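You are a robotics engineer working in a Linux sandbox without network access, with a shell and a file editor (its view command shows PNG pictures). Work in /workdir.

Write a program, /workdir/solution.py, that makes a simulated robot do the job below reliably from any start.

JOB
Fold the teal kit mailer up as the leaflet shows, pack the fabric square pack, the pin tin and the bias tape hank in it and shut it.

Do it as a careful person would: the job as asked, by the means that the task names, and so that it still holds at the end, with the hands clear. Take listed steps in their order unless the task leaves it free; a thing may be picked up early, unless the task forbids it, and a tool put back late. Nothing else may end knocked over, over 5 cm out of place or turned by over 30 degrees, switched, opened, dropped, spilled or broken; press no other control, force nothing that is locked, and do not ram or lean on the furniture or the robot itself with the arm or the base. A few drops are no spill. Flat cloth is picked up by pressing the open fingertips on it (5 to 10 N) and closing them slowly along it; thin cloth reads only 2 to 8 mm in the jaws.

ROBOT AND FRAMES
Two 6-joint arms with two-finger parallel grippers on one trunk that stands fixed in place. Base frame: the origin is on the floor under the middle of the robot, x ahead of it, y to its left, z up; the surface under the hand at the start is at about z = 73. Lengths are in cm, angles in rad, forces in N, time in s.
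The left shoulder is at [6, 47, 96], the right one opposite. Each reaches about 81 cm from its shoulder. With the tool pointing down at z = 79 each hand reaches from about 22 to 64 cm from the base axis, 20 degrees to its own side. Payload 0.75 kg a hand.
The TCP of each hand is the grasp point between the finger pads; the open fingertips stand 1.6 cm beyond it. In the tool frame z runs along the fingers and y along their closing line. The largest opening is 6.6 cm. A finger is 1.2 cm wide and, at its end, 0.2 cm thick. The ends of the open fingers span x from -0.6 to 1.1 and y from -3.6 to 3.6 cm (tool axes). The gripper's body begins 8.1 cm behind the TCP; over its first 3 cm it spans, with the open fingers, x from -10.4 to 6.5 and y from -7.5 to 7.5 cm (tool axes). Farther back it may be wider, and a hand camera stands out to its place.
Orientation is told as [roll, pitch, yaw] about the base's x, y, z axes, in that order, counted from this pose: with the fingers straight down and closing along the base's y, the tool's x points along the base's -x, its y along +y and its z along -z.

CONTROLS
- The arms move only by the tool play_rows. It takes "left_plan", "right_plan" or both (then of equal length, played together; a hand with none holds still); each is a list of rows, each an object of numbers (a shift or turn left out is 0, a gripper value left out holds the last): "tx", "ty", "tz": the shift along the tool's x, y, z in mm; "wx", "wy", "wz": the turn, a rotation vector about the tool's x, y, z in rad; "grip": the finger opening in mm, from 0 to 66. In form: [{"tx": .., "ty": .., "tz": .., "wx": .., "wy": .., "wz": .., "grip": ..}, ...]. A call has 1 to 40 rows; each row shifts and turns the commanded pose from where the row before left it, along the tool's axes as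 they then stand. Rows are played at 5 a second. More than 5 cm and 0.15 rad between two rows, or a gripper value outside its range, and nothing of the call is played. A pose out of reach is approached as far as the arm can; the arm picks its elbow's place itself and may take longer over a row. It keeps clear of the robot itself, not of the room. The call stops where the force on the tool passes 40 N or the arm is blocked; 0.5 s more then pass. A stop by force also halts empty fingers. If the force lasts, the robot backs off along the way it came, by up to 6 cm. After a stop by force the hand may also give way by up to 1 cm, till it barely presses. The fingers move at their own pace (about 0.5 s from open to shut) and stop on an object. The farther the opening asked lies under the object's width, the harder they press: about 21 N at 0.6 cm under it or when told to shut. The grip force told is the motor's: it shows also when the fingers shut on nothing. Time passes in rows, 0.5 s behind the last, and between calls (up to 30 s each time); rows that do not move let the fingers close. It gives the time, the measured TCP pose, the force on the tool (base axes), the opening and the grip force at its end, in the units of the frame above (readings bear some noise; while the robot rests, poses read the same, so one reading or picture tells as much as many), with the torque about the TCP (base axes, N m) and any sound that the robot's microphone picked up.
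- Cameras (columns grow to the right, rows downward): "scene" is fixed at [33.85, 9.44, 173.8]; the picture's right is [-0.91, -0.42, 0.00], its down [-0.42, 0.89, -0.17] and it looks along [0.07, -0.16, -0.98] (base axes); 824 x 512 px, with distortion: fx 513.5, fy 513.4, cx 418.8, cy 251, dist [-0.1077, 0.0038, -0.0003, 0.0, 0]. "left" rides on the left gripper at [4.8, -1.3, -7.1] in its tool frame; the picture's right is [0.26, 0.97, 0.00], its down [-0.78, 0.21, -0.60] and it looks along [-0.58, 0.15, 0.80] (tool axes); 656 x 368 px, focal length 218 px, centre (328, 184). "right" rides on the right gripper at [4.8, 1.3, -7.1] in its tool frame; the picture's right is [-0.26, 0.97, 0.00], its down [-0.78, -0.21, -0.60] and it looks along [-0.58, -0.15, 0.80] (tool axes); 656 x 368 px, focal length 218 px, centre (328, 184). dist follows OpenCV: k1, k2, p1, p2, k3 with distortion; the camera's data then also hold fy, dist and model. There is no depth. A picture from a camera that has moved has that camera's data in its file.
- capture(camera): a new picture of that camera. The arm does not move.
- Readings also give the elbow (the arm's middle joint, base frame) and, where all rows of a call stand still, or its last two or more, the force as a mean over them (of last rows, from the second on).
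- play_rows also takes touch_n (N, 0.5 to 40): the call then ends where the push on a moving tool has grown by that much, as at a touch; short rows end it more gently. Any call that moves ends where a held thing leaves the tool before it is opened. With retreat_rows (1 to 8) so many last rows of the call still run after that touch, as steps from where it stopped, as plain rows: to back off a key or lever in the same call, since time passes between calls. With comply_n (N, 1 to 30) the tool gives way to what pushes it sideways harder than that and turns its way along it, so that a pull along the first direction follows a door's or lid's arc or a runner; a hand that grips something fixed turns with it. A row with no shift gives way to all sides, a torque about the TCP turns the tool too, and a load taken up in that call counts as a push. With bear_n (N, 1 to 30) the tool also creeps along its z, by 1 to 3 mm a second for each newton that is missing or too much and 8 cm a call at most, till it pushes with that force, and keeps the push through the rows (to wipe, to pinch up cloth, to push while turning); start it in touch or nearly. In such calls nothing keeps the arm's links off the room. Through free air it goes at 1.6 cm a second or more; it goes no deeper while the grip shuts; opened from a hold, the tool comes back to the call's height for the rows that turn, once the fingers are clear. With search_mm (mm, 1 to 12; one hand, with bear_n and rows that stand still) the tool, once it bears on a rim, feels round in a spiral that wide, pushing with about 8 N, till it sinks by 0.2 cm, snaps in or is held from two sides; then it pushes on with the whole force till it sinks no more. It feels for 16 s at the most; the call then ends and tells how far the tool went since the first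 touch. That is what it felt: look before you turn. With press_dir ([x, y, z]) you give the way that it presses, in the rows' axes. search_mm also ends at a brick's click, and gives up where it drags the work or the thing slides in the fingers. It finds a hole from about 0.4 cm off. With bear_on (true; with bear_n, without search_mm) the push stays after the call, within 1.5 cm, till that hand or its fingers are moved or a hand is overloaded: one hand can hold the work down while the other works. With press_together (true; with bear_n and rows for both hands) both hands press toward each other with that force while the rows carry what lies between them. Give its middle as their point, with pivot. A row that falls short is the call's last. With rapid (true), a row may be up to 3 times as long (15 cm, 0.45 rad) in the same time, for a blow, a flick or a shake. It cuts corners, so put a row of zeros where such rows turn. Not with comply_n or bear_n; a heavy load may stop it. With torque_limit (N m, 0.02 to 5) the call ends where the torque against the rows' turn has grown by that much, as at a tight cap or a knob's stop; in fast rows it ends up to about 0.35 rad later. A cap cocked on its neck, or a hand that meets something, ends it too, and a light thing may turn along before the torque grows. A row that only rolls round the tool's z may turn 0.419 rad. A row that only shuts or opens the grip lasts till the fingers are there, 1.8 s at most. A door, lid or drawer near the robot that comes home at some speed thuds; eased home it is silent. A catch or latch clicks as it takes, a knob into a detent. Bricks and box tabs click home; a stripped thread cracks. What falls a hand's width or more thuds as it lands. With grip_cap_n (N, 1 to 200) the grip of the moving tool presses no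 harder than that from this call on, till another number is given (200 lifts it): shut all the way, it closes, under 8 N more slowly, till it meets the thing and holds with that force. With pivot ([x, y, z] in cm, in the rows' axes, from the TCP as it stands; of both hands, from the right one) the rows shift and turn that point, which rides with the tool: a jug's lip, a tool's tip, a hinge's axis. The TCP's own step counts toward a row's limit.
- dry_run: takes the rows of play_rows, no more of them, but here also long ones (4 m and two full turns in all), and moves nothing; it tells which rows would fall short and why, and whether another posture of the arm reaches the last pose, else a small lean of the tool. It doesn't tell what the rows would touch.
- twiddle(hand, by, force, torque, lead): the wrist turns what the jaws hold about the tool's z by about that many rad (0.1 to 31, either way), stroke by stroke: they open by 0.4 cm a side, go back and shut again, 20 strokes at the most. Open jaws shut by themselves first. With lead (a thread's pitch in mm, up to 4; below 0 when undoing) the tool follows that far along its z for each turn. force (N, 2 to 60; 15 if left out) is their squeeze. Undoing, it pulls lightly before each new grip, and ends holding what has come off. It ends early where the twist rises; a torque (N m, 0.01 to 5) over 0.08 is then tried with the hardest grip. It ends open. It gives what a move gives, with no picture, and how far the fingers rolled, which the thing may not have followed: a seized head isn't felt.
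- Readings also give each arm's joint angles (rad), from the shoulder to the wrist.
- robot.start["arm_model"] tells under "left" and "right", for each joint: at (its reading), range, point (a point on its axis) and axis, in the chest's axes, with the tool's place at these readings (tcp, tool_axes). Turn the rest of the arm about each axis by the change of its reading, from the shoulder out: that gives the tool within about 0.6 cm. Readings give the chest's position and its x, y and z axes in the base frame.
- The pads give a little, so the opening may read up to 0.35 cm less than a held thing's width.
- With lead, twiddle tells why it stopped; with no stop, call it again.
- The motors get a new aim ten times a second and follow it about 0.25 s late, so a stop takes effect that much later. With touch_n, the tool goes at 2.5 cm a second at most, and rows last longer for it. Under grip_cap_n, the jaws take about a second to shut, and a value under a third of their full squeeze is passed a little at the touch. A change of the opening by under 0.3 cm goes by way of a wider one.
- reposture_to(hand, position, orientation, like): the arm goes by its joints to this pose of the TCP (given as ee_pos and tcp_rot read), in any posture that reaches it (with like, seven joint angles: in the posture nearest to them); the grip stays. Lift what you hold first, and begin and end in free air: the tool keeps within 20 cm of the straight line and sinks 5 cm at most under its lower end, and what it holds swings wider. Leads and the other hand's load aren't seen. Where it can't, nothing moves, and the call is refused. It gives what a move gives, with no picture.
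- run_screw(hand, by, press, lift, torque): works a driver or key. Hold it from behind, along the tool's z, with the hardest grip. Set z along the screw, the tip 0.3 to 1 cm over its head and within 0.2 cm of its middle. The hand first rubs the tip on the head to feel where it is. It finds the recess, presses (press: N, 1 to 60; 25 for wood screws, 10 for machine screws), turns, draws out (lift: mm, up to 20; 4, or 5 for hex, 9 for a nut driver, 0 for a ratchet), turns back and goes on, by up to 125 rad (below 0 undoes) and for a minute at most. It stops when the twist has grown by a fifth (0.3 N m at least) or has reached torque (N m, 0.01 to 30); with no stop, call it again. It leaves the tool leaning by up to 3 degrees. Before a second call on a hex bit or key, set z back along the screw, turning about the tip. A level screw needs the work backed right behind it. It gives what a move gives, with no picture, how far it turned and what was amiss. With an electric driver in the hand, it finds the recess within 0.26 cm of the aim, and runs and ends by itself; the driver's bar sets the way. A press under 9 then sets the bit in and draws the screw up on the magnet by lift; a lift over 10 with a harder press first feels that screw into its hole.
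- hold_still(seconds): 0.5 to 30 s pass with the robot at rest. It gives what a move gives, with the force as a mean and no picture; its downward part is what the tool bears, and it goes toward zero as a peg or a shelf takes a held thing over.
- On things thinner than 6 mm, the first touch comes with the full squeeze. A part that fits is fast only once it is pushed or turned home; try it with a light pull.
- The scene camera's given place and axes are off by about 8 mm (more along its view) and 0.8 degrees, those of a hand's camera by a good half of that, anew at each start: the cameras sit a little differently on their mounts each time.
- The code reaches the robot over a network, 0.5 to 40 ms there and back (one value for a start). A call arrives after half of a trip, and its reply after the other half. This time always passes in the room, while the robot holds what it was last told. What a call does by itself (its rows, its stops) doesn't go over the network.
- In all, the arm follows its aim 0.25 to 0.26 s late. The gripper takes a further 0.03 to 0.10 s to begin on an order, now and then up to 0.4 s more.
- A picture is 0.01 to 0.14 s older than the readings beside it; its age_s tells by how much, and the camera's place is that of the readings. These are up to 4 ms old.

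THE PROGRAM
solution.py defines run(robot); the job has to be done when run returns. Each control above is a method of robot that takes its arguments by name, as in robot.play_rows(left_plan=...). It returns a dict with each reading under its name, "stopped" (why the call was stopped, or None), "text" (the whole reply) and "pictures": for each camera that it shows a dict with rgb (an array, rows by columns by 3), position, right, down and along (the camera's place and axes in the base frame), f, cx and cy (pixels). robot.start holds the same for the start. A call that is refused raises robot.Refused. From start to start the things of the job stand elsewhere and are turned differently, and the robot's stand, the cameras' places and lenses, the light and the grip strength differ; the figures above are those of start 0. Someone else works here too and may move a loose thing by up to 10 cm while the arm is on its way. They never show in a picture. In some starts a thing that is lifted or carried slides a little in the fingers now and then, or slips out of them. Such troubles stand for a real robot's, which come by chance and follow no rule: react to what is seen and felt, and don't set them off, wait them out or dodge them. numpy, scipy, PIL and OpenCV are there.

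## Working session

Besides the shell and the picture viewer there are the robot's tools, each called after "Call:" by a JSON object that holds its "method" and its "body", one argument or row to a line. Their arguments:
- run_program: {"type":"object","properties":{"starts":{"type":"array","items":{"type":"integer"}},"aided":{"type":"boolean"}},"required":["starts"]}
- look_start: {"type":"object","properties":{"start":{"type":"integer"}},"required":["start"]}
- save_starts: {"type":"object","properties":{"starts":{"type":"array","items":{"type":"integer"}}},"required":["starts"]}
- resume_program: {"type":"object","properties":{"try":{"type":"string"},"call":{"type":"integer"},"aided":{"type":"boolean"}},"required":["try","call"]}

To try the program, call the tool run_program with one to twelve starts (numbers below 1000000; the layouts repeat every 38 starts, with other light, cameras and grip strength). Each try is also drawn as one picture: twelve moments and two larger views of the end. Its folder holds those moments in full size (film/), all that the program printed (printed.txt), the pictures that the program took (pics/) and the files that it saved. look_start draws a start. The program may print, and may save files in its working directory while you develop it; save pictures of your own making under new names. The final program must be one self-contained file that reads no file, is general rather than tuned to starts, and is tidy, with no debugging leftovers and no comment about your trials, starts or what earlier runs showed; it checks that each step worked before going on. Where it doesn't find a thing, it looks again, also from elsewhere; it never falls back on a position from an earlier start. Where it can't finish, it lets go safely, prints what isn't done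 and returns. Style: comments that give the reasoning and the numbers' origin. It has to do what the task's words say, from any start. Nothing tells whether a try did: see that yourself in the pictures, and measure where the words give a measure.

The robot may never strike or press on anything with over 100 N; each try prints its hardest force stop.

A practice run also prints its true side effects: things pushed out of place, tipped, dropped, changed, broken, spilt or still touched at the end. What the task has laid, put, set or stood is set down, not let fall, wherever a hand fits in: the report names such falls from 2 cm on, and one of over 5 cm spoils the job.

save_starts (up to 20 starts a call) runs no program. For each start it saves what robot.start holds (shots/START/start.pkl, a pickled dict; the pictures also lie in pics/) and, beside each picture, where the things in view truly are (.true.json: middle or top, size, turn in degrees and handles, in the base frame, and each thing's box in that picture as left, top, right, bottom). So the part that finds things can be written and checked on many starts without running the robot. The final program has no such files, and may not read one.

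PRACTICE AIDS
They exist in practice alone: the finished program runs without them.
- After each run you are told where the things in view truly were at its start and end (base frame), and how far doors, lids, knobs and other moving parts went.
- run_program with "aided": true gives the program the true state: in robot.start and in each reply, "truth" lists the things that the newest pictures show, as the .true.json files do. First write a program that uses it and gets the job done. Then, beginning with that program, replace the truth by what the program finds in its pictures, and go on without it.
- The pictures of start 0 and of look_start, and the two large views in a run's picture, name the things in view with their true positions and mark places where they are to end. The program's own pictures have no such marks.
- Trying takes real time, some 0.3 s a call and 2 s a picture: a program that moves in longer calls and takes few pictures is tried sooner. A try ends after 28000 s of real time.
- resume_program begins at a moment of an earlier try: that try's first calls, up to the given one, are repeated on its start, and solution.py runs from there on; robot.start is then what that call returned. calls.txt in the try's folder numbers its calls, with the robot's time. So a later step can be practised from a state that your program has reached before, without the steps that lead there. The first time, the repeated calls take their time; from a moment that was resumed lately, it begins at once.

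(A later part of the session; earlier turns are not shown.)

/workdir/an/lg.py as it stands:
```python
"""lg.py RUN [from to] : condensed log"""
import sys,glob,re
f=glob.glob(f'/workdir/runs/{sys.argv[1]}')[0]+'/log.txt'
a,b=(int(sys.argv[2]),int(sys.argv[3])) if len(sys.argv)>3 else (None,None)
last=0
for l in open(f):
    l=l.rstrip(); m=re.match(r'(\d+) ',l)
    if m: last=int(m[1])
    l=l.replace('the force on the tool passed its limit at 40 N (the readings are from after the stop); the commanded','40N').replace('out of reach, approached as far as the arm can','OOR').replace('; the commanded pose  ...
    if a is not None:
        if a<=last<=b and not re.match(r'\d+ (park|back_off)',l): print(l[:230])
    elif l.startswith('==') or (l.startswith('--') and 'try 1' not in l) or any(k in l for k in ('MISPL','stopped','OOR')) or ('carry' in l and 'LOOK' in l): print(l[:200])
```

```bash
cd /workdir && cat src/e_plan.py src/f_rig.py
```

```text
# ---------------------------------------------------------------- keeping clear

def hand_spheres(side, grip):
    """The hand as spheres in its tool frame: x, y, z, radius, the room that each is to keep, and its finger.
    The sizes are those of the gripper's outline in the pictures."""
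    spheres = []
    for sign in (1, -1):
        for depth in (.5, 1.5, 2.6, 4, 5.6, 7.5):
            radius, half_width = .1 + .2 * min(depth, 6.5), .5 + .34 * min(depth, 6.5)
            spheres += [(TIP[0] + k * (half_width - radius), sign * (grip / 2 + radius), TIP[2] - depth,
                         radius, .3, sign) for k in (-1, 0, 1)]
    spheres += [(x, y, -8.9, 1.8, 1.2, 0) for x in (-1.2, 1.6) for y in (-6, -3, 0, 3, 6)]  # the fingers' rail
    spheres += [(4.7, -1.3 * SIDES[side], -8.2, 2, 1, 0),                                     # the camera
                (-8.5, 0, -11.8, 3.3, 1, 0), (-4.5, 0, -12.3, 1.9, 1, 0)]                    # the empty mount
    spheres += [(0, 0, z, 3.4, 1, 0) for z in (-13, -17, -21)]                               # the wrist
    return np.array(spheres)


def arm_spheres(side, tcp, axes, grip, load=0.):
    """The spheres of the hand, its load and the forearm, in the base frame."""
    elbow, wrist = forward(side, inverse(side, tcp, axes))[2][2:4]
    hand = np.vstack([hand_spheres(side, grip), (*TIP, load, load / 4, 0)])
    hand[:, :3] = tcp + hand[:, :3] @ axes.T
    return np.vstack([hand, [(*(wrist + k * (elbow - wrist)), 3.5, 1, 0) for k in (.2, .4, .6)]])


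class Block:
    """An upright box that the hands and the mailer keep clear of. A loose one takes no harm from a slight nudge."""

    def __init__(self, middle, half, yaw=0., loose=False):
        self.middle, self.half, self.axes, self.loose = vec(*middle), vec(*half), turn(Z, yaw), loose

    @classmethod
    def around(cls, points, margin, low, high, loose=False):
        """The smallest block over these points of the table, between two heights above it."""
        middle, size, yaw = cv2.minAreaRect(np.float32(points[:, :2]))
        return cls((*middle, TABLE_Z + (low + high) / 2), (*(vec(*size) / 2 + margin), (high - low) / 2), yaw, loose)

    def distance(self, points, sideways=False):
        """Below 0 it is the shortest way out of the block, or else the way out sideways."""
        beyond = np.abs((points - self.middle) @ self.axes) - self.half
        depth = np.where(sideways & (beyond[..., 2] < 0), beyond[..., :2].max(-1), beyond.max(-1))
        return np.linalg.norm(np.maximum(beyond, 0), axis=-1) + np.minimum(depth, 0)


# The board that carries the arms, and 1.3 cm more: the robot guards it by its readings, which are off by about that.
PLATE = Block((0, 0, 81), (19.3, 60, 2.5))
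RIM_NORMALS = np.array([np.resize(p.normals, (10, 3)) for p in PANELS])
RIM_OFFSETS = np.array([np.resize((p.corners * p.normals).sum(1), 10) for p in PANELS])


def clearance(blocks, points):
    return np.min([block.distance(points) for block in blocks], 0)


def panel_distances(placed, points):
    """From each panel to each point."""
    flat = (points - placed[1][:, None]) @ placed[0]
    beyond = (RIM_NORMALS @ flat.transpose(0, 2, 1) - RIM_OFFSETS[..., None]).max(1)
    return np.hypot(np.maximum(beyond, 0), flat[..., 2] - CARD / 2) - CARD / 2


class Planner:
    """Turns the hand at each waypoint, and shifts the loose ones, till it is clear of everything and in reach."""

    def __init__(self, arm, blocks, other):
        self.side, self.load, self.blocks, self.other = arm.side, arm.load, blocks, other
        self.frame, self.angles = arm.tracker.frame(), arm.tracker.angles()

    def misfit(self, way, placed, change):
        """By how much each sphere (cm) and each joint (0.1 rad) lacks room."""
        origin, basis = self.frame
        axes = basis @ spin(change[:3]) @ way.axes
        tcp = origin + basis @ (way.point + 10 * change[3:]) - axes @ way.at
        spheres = arm_spheres(self.side, tcp, axes, way.grip, self.load)
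        centres, (radius, room, finger) = spheres[:, :3], spheres[:, 3:].T
        distances = panel_distances(placed, centres)
        working = (finger != 0) & (finger * way.at[1] >= 0)
        distances[np.ix_([INDEX[name] for name in way.touching], working)] = np.inf
        apart = cdist(centres, self.other[:, :3]) - self.other[:, 3] - 1
        nearest = np.min([distances.min(0), apart.min(1), centres[:, 2] - TABLE_Z, clearance(self.blocks, centres)], 0)
        lack = (radius + room - nearest) * (way.loose or np.linalg.norm(centres - tcp - axes @ way.at, axis=1) > 1)
        return np.maximum(np.r_[lack, overreach(self.side, tcp, axes)], 0)

    def refine(self, ways):
        """Damped Gauss-Newton over all waypoints."""
        placed = [place_panels(*self.frame, with_folds(self.angles, way.folds)) for way in ways]
        count = len(ways)
        # Two penalties keep the change small and even: on itself and on its steps from one waypoint to the next.
        firmness = np.ravel([[30 / way.slack] * 3 + [1 if way.loose else 1e3] * 3 for way in ways])
        steps = np.kron(np.diff(np.eye(count), axis=0), np.diag([3.] * 3 + [1.] * 3))
        prior = np.diag(firmness ** 2) + steps.T @ steps

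        def misfits(changes):
            return np.array([self.misfit(*k) for k in zip(ways, placed, changes.reshape(-1, 6))])

        changes, damping = np.zeros(6 * count), 3.
        lack = misfits(changes)
        for _ in range(12):
            normal, gradient = prior.copy(), prior @ changes
            for i in np.flatnonzero(lack.any(1)):
                part = slice(6 * i, 6 * i + (6 if ways[i].loose else 3))
                slopes = np.array([self.misfit(ways[i], placed[i], changes[6 * i:6 * i + 6] + nudge) - lack[i]
                                   for nudge in .003 * np.eye(6)[:part.stop - part.start]]) / .003
                normal[part, part] += slopes @ slopes.T
                gradient[part] += slopes @ lack[i]
            for _ in range(4):
                tried = changes - np.linalg.solve(normal + damping * np.eye(len(normal)), gradient)
                tried_lack = misfits(tried)
                gain = (lack ** 2).sum() + changes @ prior @ changes - (tried_lack ** 2).sum() - tried @ prior @ tried
                damping *= .5 if gain > 0 else 5
                if gain > 0:
                    changes, lack = tried, tried_lack
                    break
            if gain < .003:
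                break
        return [way.but(point=way.point + 10 * change[3:], axes=spin(change[:3]) @ way.axes)
                for way, change in zip(ways, changes.reshape(-1, 6))]


SQUARE = 2  # the blank's yaw at which both hands best reach its flaps past the robot's plate


def with_folds(angles, folds):
    angles = angles.copy()
    for name, angle in folds.items():
        angles[INDEX[name]] = angle
    return angles


def outline(angles):
    """Points about 1.6 cm apart along the panels' edges, in the mailer's frame."""
    rotations, shifts = place_panels(np.zeros(3), np.eye(3), angles)
    owner, flat = (column[::4] for column in edge_samples()[:2])
    return np.einsum('nij,nj->ni', rotations[owner], flat) + shifts[owner]


def put(poses, points):
    """Points of the mailer's frame in the base frame, for each of its poses (x, y, yaw)."""
    x, y = rotated(points[:, 0], points[:, 1], np.radians(poses[:, 2:]))
    return np.stack([x + poses[:, :1], y + poses[:, 1:2], np.broadcast_to(TABLE_Z + points[:, 2], x.shape)], -1)


def crowding(poses, points, blocks):
    """The cost of the mailer lacking 1.2 cm of room, twice the error of its sliding, at each pose."""
    points, cost = put(poses, points), 0
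    for block in blocks:
        lack = np.maximum(1.2 - block.distance(points, block.loose).min(1), 0)  # a loose one would be shoved so far
        cost = cost + (np.maximum(.6 * lack, 2.5 * (lack - 1.7)) if block.loose else 3 * lack)
    return cost


def awkwardness(poses, needs, blocks):
    """By how much the hands lack reach or room for their waypoints at each pose of the mailer."""
    lacks, bases = [], Rotation.from_euler('z', poses[:, 2:], degrees=True).as_matrix()
    for side, way in needs:
        spheres = hand_spheres(side, way.grip)
        places = put(poses, np.vstack([way.tcp(), way.tcp() + spheres[:, :3] @ way.axes.T]))
        room = (spheres[:, 3] + spheres[:, 4] - clearance(blocks, places[:, 1:])).max(1)
        reach = overreach(side, places[:, 0], bases @ way.axes).max(1)
        # The planner turns the hand for a fingertip that merely touches a panel, which wins about 2 cm.
        lacks.append(np.maximum(np.maximum(room, reach) + (-2 if way.touching else .2), 0))
    worst = np.max(lacks, 0)
    return worst + worst ** 2 / 2 + np.mean(lacks, 0)


def suitability(poses, choices, blocks):
    """The awkwardness of each choice of waypoints at each pose. Later choices are makeshifts and cost 1 more."""
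    return np.array([awkwardness(poses, needs, blocks) + rank for rank, needs in enumerate(choices)])


def choose_pose(tracker, choices, carriers, bother, blocks, nearest):
    """The pose at which the hands can best do their waypoints, with a free way to it, and the carrier's number.
    Each choice pairs hands with waypoints. Each carrier has such pairs for its hold, and says whether it can turn
    the mailer; bother is the cost of taking each hold. The mailer's middle stays beyond x = nearest."""
    now, shape = tracker.pose(), outline(tracker.angles())
    poses = np.array(list(product(now[0] + np.arange(-21, 22, 1.5), now[1] + np.arange(-36, 37, 1.5),
                                  (now[2], *range(SQUARE - 64, 45, 8)))))
    poses = poses[np.all((poses[:, :2] > (nearest, -32)) & (poses[:, :2] < (44, 3)), 1) | np.all(poses == now, 1)]
    # Till the walls stand it is hard to turn, and only a blank that lies square suits all the steps up to there.
    askew = np.maximum(np.abs(poses[:, 2] - SQUARE) - 4, 0) * (.008 if tracker.angle('front') > 70 else .2)
    costs = np.abs(poses - now) @ (.04, .04, .012) + askew + crowding(poses, shape, blocks)
    hopeful = (costs < costs.min() + 7) | np.all(poses == now, 1)
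    poses, costs = poses[hopeful], costs[hopeful] + suitability(poses[hopeful], choices, blocks).min(0)
    tolls = np.array([cost + awkwardness(now[None], holds, blocks) + awkwardness(poses, holds, blocks)
                      + (0 if turns else 100) * (poses[:, 2] != now[2]) for (holds, turns), cost in zip(carriers, bother)])
    costs += tolls.min(0) * np.any(poses != now, 1)
    # For the best of them, add how much tighter the way is than its ends.
    hopeful = np.argsort(costs)[:400]
    paths, numbers = np.linspace(now, poses[hopeful], 9).reshape(-1, 3), tolls[:, hopeful].argmin(0)
    strains = np.choose(np.tile(numbers, 9), [awkwardness(paths, holds, blocks) for holds, _ in carriers])
    strains = (strains + crowding(paths, shape, blocks)).reshape(9, -1)
    best = np.argmin(costs[hopeful] + np.maximum(strains.max(0) - np.maximum(strains[[0, -1]].max(0), .5), 0))
    return poses[hopeful[best]], numbers[best]


# ---------------------------------------------------------------- the robot as a whole

BASE = (np.zeros(3), np.eye(3))


class Rig:
    """Both arms, the cameras, and what is known of the room. Waypoints are in the mailer's frame as last seen."""

    def __init__(self, robot):
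        self.robot, self.reply, self.tracker = robot, robot.start, Tracker()
        self.arms = {side: Arm(side, robot.start, self.tracker) for side in SIDES}
        self.whites = {name: table_colour(picture['rgb']) for name, picture in robot.start['pictures'].items()}
        self.things = {'plate': PLATE}  # blocks to keep clear of, by name
        self.nearest = None             # how near to the robot the mailer may come without leaving the table
        self.outcomes = []              # the crease angles that the last move may have left, likeliest first
        self.calibrated, self.wary, self.clicks = False, True, 0

    def blocks(self):
        return list(self.things.values())

    def take(self, reply):
        self.reply = reply
        self.clicks += sum(line.count('click') for line in reply['text'].splitlines() if 'heard' in line)
        for side, arm in self.arms.items():
            arm.read = read_joints(side, reply)
        return reply

    def wait(self, seconds):
        self.take(self.robot.hold_still(seconds=seconds))

    def send(self, steps, options):
        """Play one call. Returns how many rows were done, and whether it was stopped in a harmless way."""
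        plans, aims = {}, {}
        for side, todo in steps.items():
            arm = self.arms[side]
            plans[side + '_plan'], aims[side] = [], [arm.aim]
            for step in todo:
                plans[side + '_plan'].append(arm.row(*step))
                aims[side].append(arm.aim)
        reply = self.take(self.robot.play_rows(**plans, **options))
        short = re.search(r'out of reach.*?row (\d+).*?short by ([\d.]+) cm and ([\d.]+) rad', reply['text'])
        if reply['stopped']:
            for arm in self.arms.values():
                arm.aim = arm.read  # the controller starts anew from where the arms are
            # A panel that slides between the fingers is reported as having left the tool.
            if 'left the tool' in reply['stopped'] and not any(arm.load for arm in self.arms.values()):
                return max(1, int(re.search(r'stopped in row (\d+)', reply['text'] + 'stopped in row 1')[1]) - 1), True
        elif short:  # that row was the call's last, and was played in part
            row = int(short[1])
            for side in steps:
                self.arms[side].aim = np.mean(aims[side][row - (f'{side} hand out of reach' in reply['text']):row + 1], 0)
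            if float(short[2]) < 1.5 and float(short[3]) < .13:
                return row, False
        else:
            return 40, False
        for arm in self.arms.values():
            arm.relax()
        raise Setback(reply['stopped'] or 'a pose is out of reach')

    def play(self, paths, step=3., free=False, frame=None, **options):
        """Move the hands along their waypoints together, in rows of about step cm.
        free says that they end in free air, where any miss is an error of the believed aim."""
        frame = frame or self.tracker.frame()
        steps = {side: self.arms[side].expand(ways, frame, step) for side, ways in paths.items()}
        done, count = 0, max(map(len, steps.values()))
        while done < count:
            played, stopped = self.send({side: [todo[min(k, len(todo) - 1)] for k in range(done, min(count, done + 40))]
                                         for side, todo in steps.items()}, options)
            done += played
            if stopped:  # go on, and let a holding hand press again
                count = max(count, done + 1)
                steps = {**{side: [(*arm.pose(), arm.grip, arm.push)] for side, arm in self.arms.items()}, **steps}
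        if free:
            for arm in (self.arms[side] for side in paths):
                arm.aim = arm.aim + (1 if np.linalg.norm(arm.error()) > .6 else .6) * (arm.read - arm.goal)

    def move(self, side, *ways, **options):
        self.play({side: ways}, **options)

    def creep(self, side, ways):
        """Let the arm settle at each waypoint, so that it cuts no corner."""
        for way in ways:
            self.move(side, way, step=1.2)

    def local(self, way):
        """A waypoint of the base frame in the mailer's frame."""
        origin, basis = self.tracker.frame()
        return way.but(point=basis.T @ (way.point - origin), axes=basis.T @ way.axes)

    def where(self, side, at=TIP, meant=True):
        """A tool point and the tool's axes in the mailer's frame, as they are meant to be or as they are."""
        arm, (origin, basis) = self.arms[side], self.tracker.frame()
        tcp, axes = arm.pose(arm.goal if meant else arm.read)
        return basis.T @ (tcp + axes @ at - origin), basis.T @ axes

    def width(self, side):
        return self.reply[side + '_grip_width']

    def wrist_turn(self, side, way):
        """The tool's axes at each share of the way to a waypoint, and the largest turn of a wrist joint.
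        Turning these joints evenly keeps them clear of their limits and of a flip."""
        origin, basis = self.tracker.frame()
        first, last = inverse(side, *self.arms[side].pose()), inverse(side, origin + basis @ way.tcp(), basis @ way.axes)
        return lambda share: basis.T @ forward(side, first + share * (last - first))[1], np.abs(last - first)[3:].max()

    def travel(self, side, way, *after):
        """Go straight to a waypoint through free air."""
        start, (axes, largest) = self.where(side, way.at)[0], self.wrist_turn(side, way)
        self.move(side, *[Way(start + share * (way.point - start), axes(share), way.grip, way.at)
                          for share in np.linspace(0, 1, 2 + int(largest / .45))[1:]], *after, free=True)

    def plan(self, side, ways):
        """These waypoints, made clear of the room, the mailer and the other arm."""
        other = self.arms[OTHER[side]]
        return Planner(self.arms[side], self.blocks(), arm_spheres(other.side, *other.pose(), other.grip)).refine(ways)

    def reach(self, side, way, *after, via=(), make_room=True):
        """Go to a waypoint through free air: up and back, over the walls, and down along the fingers."""
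        if make_room and not self.arms[OTHER[side]].hold:
            self.park(OTHER[side])
        (start, start_axes), (axes, largest) = self.where(side, way.at), self.wrist_turn(side, way)
        legs = np.r_[0, np.linalg.norm(np.diff([start, *via, way.point], axis=0), axis=1).cumsum() + .01]
        length = legs[-1] + 6 * largest
        rise = min(length / 4, 2 if self.arms[side].load else 6)  # what may slip out is kept low
        corners = [start, start + rise * unit(Z - start_axes[:, 2]), *via, way.point + rise * unit(Z - way.axes[:, 2]), way.point]
        marks = np.r_[0, .2 + .6 * legs / legs[-1], 1]
        ways = [Way([np.interp(share, marks, k) for k in zip(*corners)], axes(np.clip((share - .12) / .76, 0, 1)),
                    self.arms[side].grip if share < .3 else way.grip, way.at, loose=True)
                for share in np.linspace(0, 1, 4 + int(length / 3))[1:-1]]
        first = ways[0].but(point=start, axes=start_axes, loose=False, slack=.1)
        self.move(side, *self.plan(side, [first, *ways, way.but(slack=.1)])[1:], *after, free=True)

    def park(self, side):
        """Out of the other arm's way and of the scene camera's view of the table."""
        arm, place = self.arms[side], vec(28, 43 * SIDES[side], 96)
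        if arm.read[4] < 0:  # the wrist has flipped, and only a move by the joints turns it back
            self.move(side, Way(self.where(side)[0] + 10 * Z), free=True)
            self.take(self.robot.reposture_to(hand=side, position=place.tolist(), orientation=[0, 0, 0],
                                              like=self.robot.start[side + '_joint angles']))
            arm.relax()
            arm.aim = inverse(side, place, attitude())
        elif np.linalg.norm(arm.pose()[0] - place) > 4:
            self.reach(side, self.local(Way(place, attitude(), OPEN)), make_room=False)

    def view(self, camera):
        loaded = camera in SIDES and self.arms[camera].push.any()
        return View(camera, {**self.reply, **self.robot.capture(camera=camera)}, self.whites[camera], loaded)

    def fit(self, views, slip):
        """Fit the tracker to the pictures, starting from each outcome in turn, and keep the fit that explains most.
        Returns whether the mailer is where that fit has it."""
        fits = []
        for rank, outcome in enumerate(self.outcomes or [{}]):
            tracker, score = copy.deepcopy(self.tracker), 0 if rank else 25
            tracker.expect(outcome, 5)
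            for number, view in enumerate(views):
                tracker.loosen(.08 if number else slip)
                score += tracker.update(view)
            card, table = np.transpose([tracker.agreement(view) for view in views])
            score += 300 * (card - table).sum() + 4 * sum(map(tracker.cut_lines, views))
            fits.append((score, tracker, card, table))
        _, tracker, card, table = max(fits, key=lambda fit: fit[0])
        trusted = [view.name == 'scene' or self.wary and not self.arms[view.name].load for view in views]
        if np.any((table > .2 * card + .02) & trusted):
            return False
        self.tracker.state, self.tracker.cov, self.outcomes = tracker.state, tracker.cov, []
        return True

    def look(self, *cameras, slip=.3):
        if not self.fit([self.view(camera) for camera in cameras], slip):
            raise Setback('the mailer has moved')

    def lookouts(self):
        """Pictures of the table: the scene camera's, and then, as long as more are asked for, the hands'."""
        for side in SIDES:
            self.park(side)
        yield self.view('scene')
        for side, (x, y) in product(SIDES, ((32, 20), (38, 3))):
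            self.reach(side, self.local(Way((x, y * SIDES[side], 100), attitude(), OPEN)))
            yield self.view(side)
```

```bash
cd /workdir/an && cat mont.py | head -30; python mont.py 082_start66 24 28 32 33 34 37 38 42 43
```

```text
"""mont.py RUN call[:cam] ... -> tmp/a.png ; pictures by dev call number"""
import sys,glob,pickle,cv2,numpy as np,os
def pics(run):
    d=glob.glob(f'/workdir/runs/{run}')[0]
    fits,seen=pickle.load(open(d+'/fits.pkl','rb'))
    ps=sorted(glob.glob(d+'/pics/*.png'),key=lambda p:int(os.path.basename(p).split('_')[0]))
    ps=ps[-len(seen):]
    return fits,seen,{s[0][0]:p for p,s in zip(ps,seen)}
if __name__=='__main__':
    fits,seen,P=pics(sys.argv[1]); ims=[]
    for a in sys.argv[2:]:
        n=min(P,key=lambda k:abs(k-int(a))); im=cv2.resize(cv2.imread(P[n]),(656,380)); cv2.putText(im,f'{n} '+os.path.basename(P[n]),(5,20),0,.6,(0,0,255),2); ims.append(im)
    if len(ims)%2: ims.append(0*ims[0])
    cv2.imwrite('/workdir/tmp/a.png',np.vstack([np.hstack(ims[i:i+2]) for i in range(0,len(ims),2)]))
```

View /workdir/tmp/a.png

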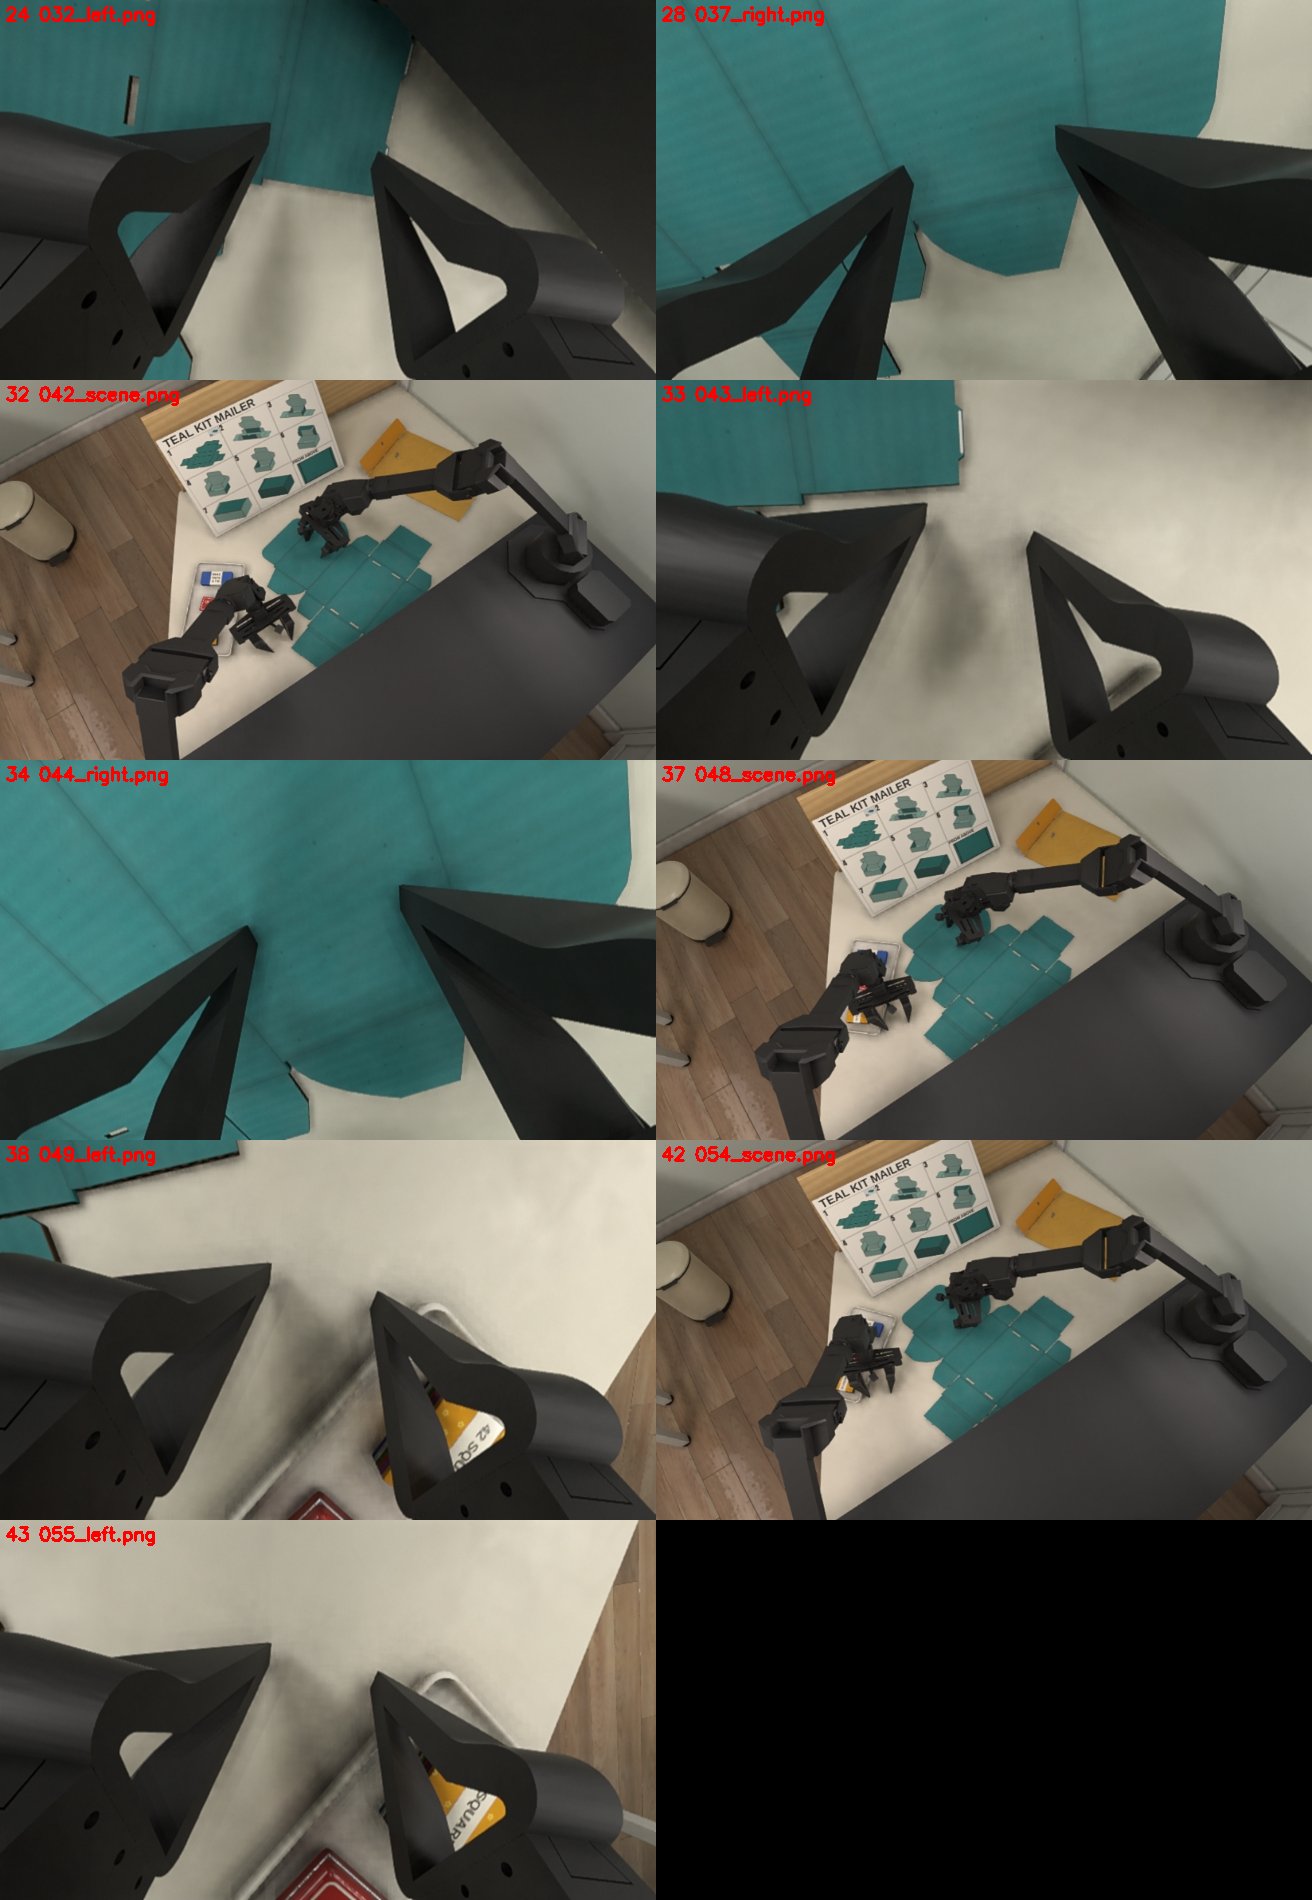

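```bash
cd /workdir && python an/lg.py 082_start66 172 264 | cut -c1-230
```

```text
172 swing_lid:1313 LOOK s(0.85,0.01) r(0.96,0.00) ok 29.6,-6.9,4.3 err -0.3,-0.1,0.3 [B=34]
== lift the front panel call 172 t 400.9
-- try 1 call 172
173 let_go:1141 l -0.2,19.0,5.4 e -0.2,-0.1,-0.3 F 3,-7,-8 g6.18
175 press_on:1088 r -0.1,-3.1,3.2 e -0.1,-0.1,-0.1 F 1,1,3 g6.21
176 press_on:1089 LOOK r(0.99,0.00) ok 29.5,-7.0,4.4 err -0.4,-0.1,0.4
177 press_on:1090 r 0.0,-3.0,1.3 e 0.0,-0.0,0.0 F -0,-0,4 g6.21
178 press_on:1091 r 0.0,-3.0,0.4 e 0.0,-0.0,0.1 F -0,-1,20 g6.21
179 carry:1154 r 8.2,-7.5,0.4 e -0.5,0.6,0.1 F 1,3,14 g6.17 |37.0,-9.8,6.0,0.0,0.0| B=30
181 carry:1157 LOOK s(0.84,0.01) r(0.99,0.00) ok 36.6,-9.7,6.5 err -0.4,0.1,0.5 RW:20/24
182 arrange:1190 r 1.1,-4.3,0.4 e -0.5,0.6,0.1 F 2,3,15 g6.18
183 carry:1154 r 3.6,-7.3,0.4 e -0.3,0.4,0.1 F -2,0,13 g6.20 |37.6,-10.3,7.0,0.0,0.0|
185 carry:1157 LOOK s(0.85,0.00) r(0.99,0.00) ok 37.3,-10.4,7.4 err -0.3,-0.1,0.4 RW:20/24
186 arrange:1190 r 2.9,-6.6,0.4 e -0.3,0.5,0.1 F 2,3,15 g6.20
187 carry:1154 r 5.0,-9.3,0.4 e -0.4,0.7,0.1 F -6,-2,12 g6.17 |39.2,-11.7,8.0,0.0,0.0|
189 carry:1157 LOOK s(0.86,0.00) r(0.99,0.00) ok 38.9,-11.8,7.8 err -0.3,-0.1,-0.2 RW:20/24
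190 arrange:1190 r 3.5,-7.7,0.4 e -0.4,0.7,0.1 F 3,3,16 g6.17
191 let_go:1141 r 3.7,-8.0,6.4 e -0.2,0.4,0.1 F -1,0,-6 g6.20
192 lift:1257 r -5.9,-4.3,2.1 e 0.1,-0.3,-0.1 F 1,2,4 g6.58 LFE=1
193 lift:1258 LOOK r(0.99,0.01) ok 39.0,-11.7,7.7 err -0.3,-0.0,-0.3
194 lift:1259 r -5.7,-4.1,1.3 e 0.2,-0.1,0.0 F -6,-5,3 g6.58
195 lift:1260 r -5.4,-3.8,0.6 e -0.5,0.1,-0.0 F -12,-9,12 g6.58
196 lift:1263 r -5.4,-3.9,0.4 e 0.0,0.0,0.0 F 3,3,19 g6.58
197 lift:1265 r -5.4,-3.9,0.4 e 0.0,0.1,0.1 F 3,3,19 g6.32
198 lift:1265 r -5.5,-3.9,0.3 e -0.0,0.0,0.0 F -2,-1,19 g6.29
199 lift:1273 r -5.6,-3.9,0.3 e -0.0,0.0,0.0 F 5,3,11 g5.97 F=29
200 lift:1276 r -3.4,-3.9,4.8 e -0.1,0.1,-0.0 F -0,1,-6 g6.63 F=22
202 lift:1277 LOOK s(0.85,0.00) r(0.99,0.00) ok 38.9,-11.7,7.5 err -0.3,-0.0,-0.5 [F=21]
-- try 2 call 202
203 lift:1257 r -6.1,-4.1,4.4 e -0.0,-0.1,-0.0 F 3,-0,4 g6.28
204 lift:1258 LOOK r(0.99,0.00) ok 38.9,-11.7,7.6 err -0.3,0.0,-0.4
205 lift:1259 r -6.0,-4.1,1.4 e 0.0,-0.1,-0.0 F 1,1,3 g6.28
206 lift:1260 r -4.9,-3.8,0.9 e 0.1,0.2,0.1 F -7,-5,3 g6.28 |39.4,-11.7,8.0,0.0,0.0|
207 lift:1263 r -4.7,-3.7,0.4 e 0.3,0.2,0.0 F 2,3,18 g6.28
208 lift:1265 r -4.7,-3.8,0.4 e 0.3,0.2,0.0 F 1,3,19 g6.19
209 lift:1273 r -4.9,-3.7,0.4 e 0.1,0.2,0.1 F 5,3,10 g5.34 |39.6,-11.6,8.0,0.0,0.0| F=40
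210 lift:1276 r -3.4,-3.9,5.0 e 0.0,0.1,-0.0 F 1,1,-5 g6.61 F=34
212 lift:1277 LOOK s(0.84,0.00) r(0.99,0.00) ok 39.4,-11.6,7.8 err -0.3,-0.0,-0.2 [F=33]
== stand the back wall up call 212 t 495.4
-- try 1 call 212
214 press_on:1088 l -0.0,16.8,3.4 e -0.0,-0.1,0.2 F -5,7,5 g6.22
215 press_on:1089 LOOK l(0.97,0.00) ok 39.6,-11.6,8.1 err -0.1,0.0,0.1
216 press_on:1090 l -0.0,15.7,1.4 e -0.0,-0.1,0.0 F -5,7,5 g6.22
217 press_on:1091 l 0.2,15.3,0.9 e 0.2,0.0,0.3 F -1,5,24 g6.23 |39.8,-11.7,8.0,0.0,0.0|
219 swing_lid:1296 r 17.2,-16.5,9.1 e -0.1,-0.1,0.6 F 5,-1,1 g3.99 H 2,-1,27 right hand OOR: row 36 (row 36: joint 2 at its end (1 is at the shoulder); short by 0.5 cm and 0. right hand OOR: row 1 (row 1: joint 2 at its end (1 is 
220 swing_lid:1297 LOOK r(0.88,0.01) ok 39.5,-11.8,8.4 err -0.3,-0.1,0.4 RW:20/24
221 swing_lid:1302 r 16.7,-15.9,9.8 e 0.0,0.0,0.0 F 4,-0,2 g3.99 right hand OOR: row 1 (row 1: joint 2 at its end (1 is at the shoulder); short by 1.7 cm and 0.07
223 let_go:1141 r 16.3,-20.8,14.8 e -0.3,-0.4,1.1 F -0,1,-2 g3.99
225 let_go:1141 l 0.0,18.7,5.8 e -0.2,-0.0,-0.1 F 5,-8,-7 g6.21
228 find_mailer:1822 LOOK s(0.86,0.00) ok 39.5,-11.7,8.1 err -0.3,0.1,0.1 RW:19/24
-- try 2 call 229
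230 press_on:1088 l 0.1,16.9,3.2 e 0.1,0.0,0.1 F -4,7,5 g6.19
231 press_on:1089 LOOK l(0.97,0.00) ok 39.7,-11.7,8.3 err -0.1,0.1,0.3
232 press_on:1090 l 0.1,15.9,1.4 e 0.1,0.1,-0.1 F -5,7,6 g6.19
233 press_on:1091 l 0.2,15.3,0.8 e 0.2,0.0,0.2 F -0,3,24 g6.21 |39.8,-11.9,8.0,0.1,0.0|
235 swing_lid:1296 r 17.0,-16.7,8.9 e -0.1,-0.3,0.5 F 4,-1,2 g4.01 H -0,2,25 right hand OOR: row 36 (row 36: joint 2 at its end (1 is at the shoulder); short by 0.5 cm and 0. right hand OOR: row 1 (row 1: joint 2 at its end (1 is 
236 swing_lid:1297 LOOK r(0.87,0.01) ok 39.6,-12.0,8.5 err -0.2,-0.1,0.5 RW:18/24
240 swing_lid:1302 r 15.2,-11.7,6.9 e -1.3,-0.1,-0.0 F 22,0,-6 g1.99 H -1,1,25 right hand OOR: row 1 (row 1: joint 2 at its end (1 is at the shoulder); short by 1.2 cm and 0.05 right hand OOR: row 1 (row 1: joint 2 at its end (1 i
241 swing_lid:1304 r 14.8,-11.6,7.7 e -1.1,-0.3,-0.2 F 24,-1,-1 g0.20 H 1,2,26 RW=19 L=-2 B=34
242 swing_lid:1309 r -5.2,-11.7,8.2 e -0.6,-0.3,0.3 F 7,-1,4 g0.22 H 0,1,24 |38.5,-12.3,4.0,0.1,0.0| RW=-14 LBE=-2 RBE=-2
244 swing_lid:1311 r 5.6,-12.0,12.9 e -1.1,-0.5,-0.0 F -11,-3,5 g0.19 H 1,1,25 |38.4,-12.3,3.0,0.7,3.0| RW=5 LO=2 LBE=0 L=6
245 let_go:1141 r 5.1,-15.8,15.5 e -1.3,-0.0,0.0 F -1,1,-6 g4.00 H 1,1,25 |38.4,-12.3,3.0,0.1,0.0| LO=-0 L=1
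247 swing_lid:1313 LOOK s(0.81,0.01) r(0.64,0.01) ok 38.2,-12.4,3.8 err -0.2,-0.1,0.8 [B=75]
-- try 3 call 247
248 swing_lid:1296 r 11.3,-16.3,14.4 e 0.1,-0.1,0.1 F -10,1,2 g4.00 H 1,1,26 B=74
249 swing_lid:1297 LOOK r(0.66,0.01) ok 38.1,-12.4,4.0 err -0.3,-0.1,1.0
250 swing_lid:1302 r 9.8,-11.5,12.0 e -0.1,0.1,-0.2 F 2,-1,3 g2.01 H 1,2,25 LI=29
251 swing_lid:1304 r 8.8,-11.4,12.4 e 0.0,0.1,-0.2 F 12,1,-0 g0.19 H 0,2,26
252 swing_lid:1309 r -4.1,-11.4,8.3 e 0.5,0.0,0.4 F 7,2,5 g0.18 H -0,2,26 |38.2,-12.3,3.0,0.2,1.0| LT=2 LI=27 RW=-12 LO=-3 LBE=-2
254 swing_lid:1311 r 6.6,-11.4,13.0 e -0.1,0.0,0.1 F -9,-1,1 g0.18 H 1,2,25 RW=8 LO=0
255 let_go:1141 r 6.3,-15.7,15.3 e -0.1,0.1,-0.2 F 9,-0,-5 g4.01 H 1,1,25 LT=-0 RW=4
257 swing_lid:1313 LOOK s(0.80,0.00) r(0.65,0.00) ok 37.9,-12.5,3.0 err -0.3,-0.1,0.0 [B=83]
== stand the front wall up call 257 t 648.1
-- try 1 call 257
258 bend:1218 r -11.9,-3.6,5.6 e 0.1,-0.2,0.0 F 1,1,3 g3.59 H 1,1,26 B=81
259 bend:1219 LOOK r(0.99,0.01) ok 37.9,-12.4,2.9 err -0.3,-0.0,-0.1
260 bend:1222 r -2.0,-2.2,3.0 e -0.5,0.3,0.6 F -7,-3,21 g3.66 H 1,0,25 |38.5,-12.3,4.0,0.0,0.0| F=140 LFE=-4 RFE=-4
262 bend:1224 r -8.0,-3.5,9.4 e -0.1,-0.1,-0.2 F 3,3,-5 g3.59 H 0,2,26 LFE=-9 F=87 RFE=-9
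264 bend:1225 LOOK s(0.72,0.00) r(0.98,0.00) ok 38.4,-12.3,4.2 err -0.1,-0.0,0.2 LFE:0/-9 [F=86]
== fold the left back ear in call 264 t 688.7
-- try 1 call 264
```

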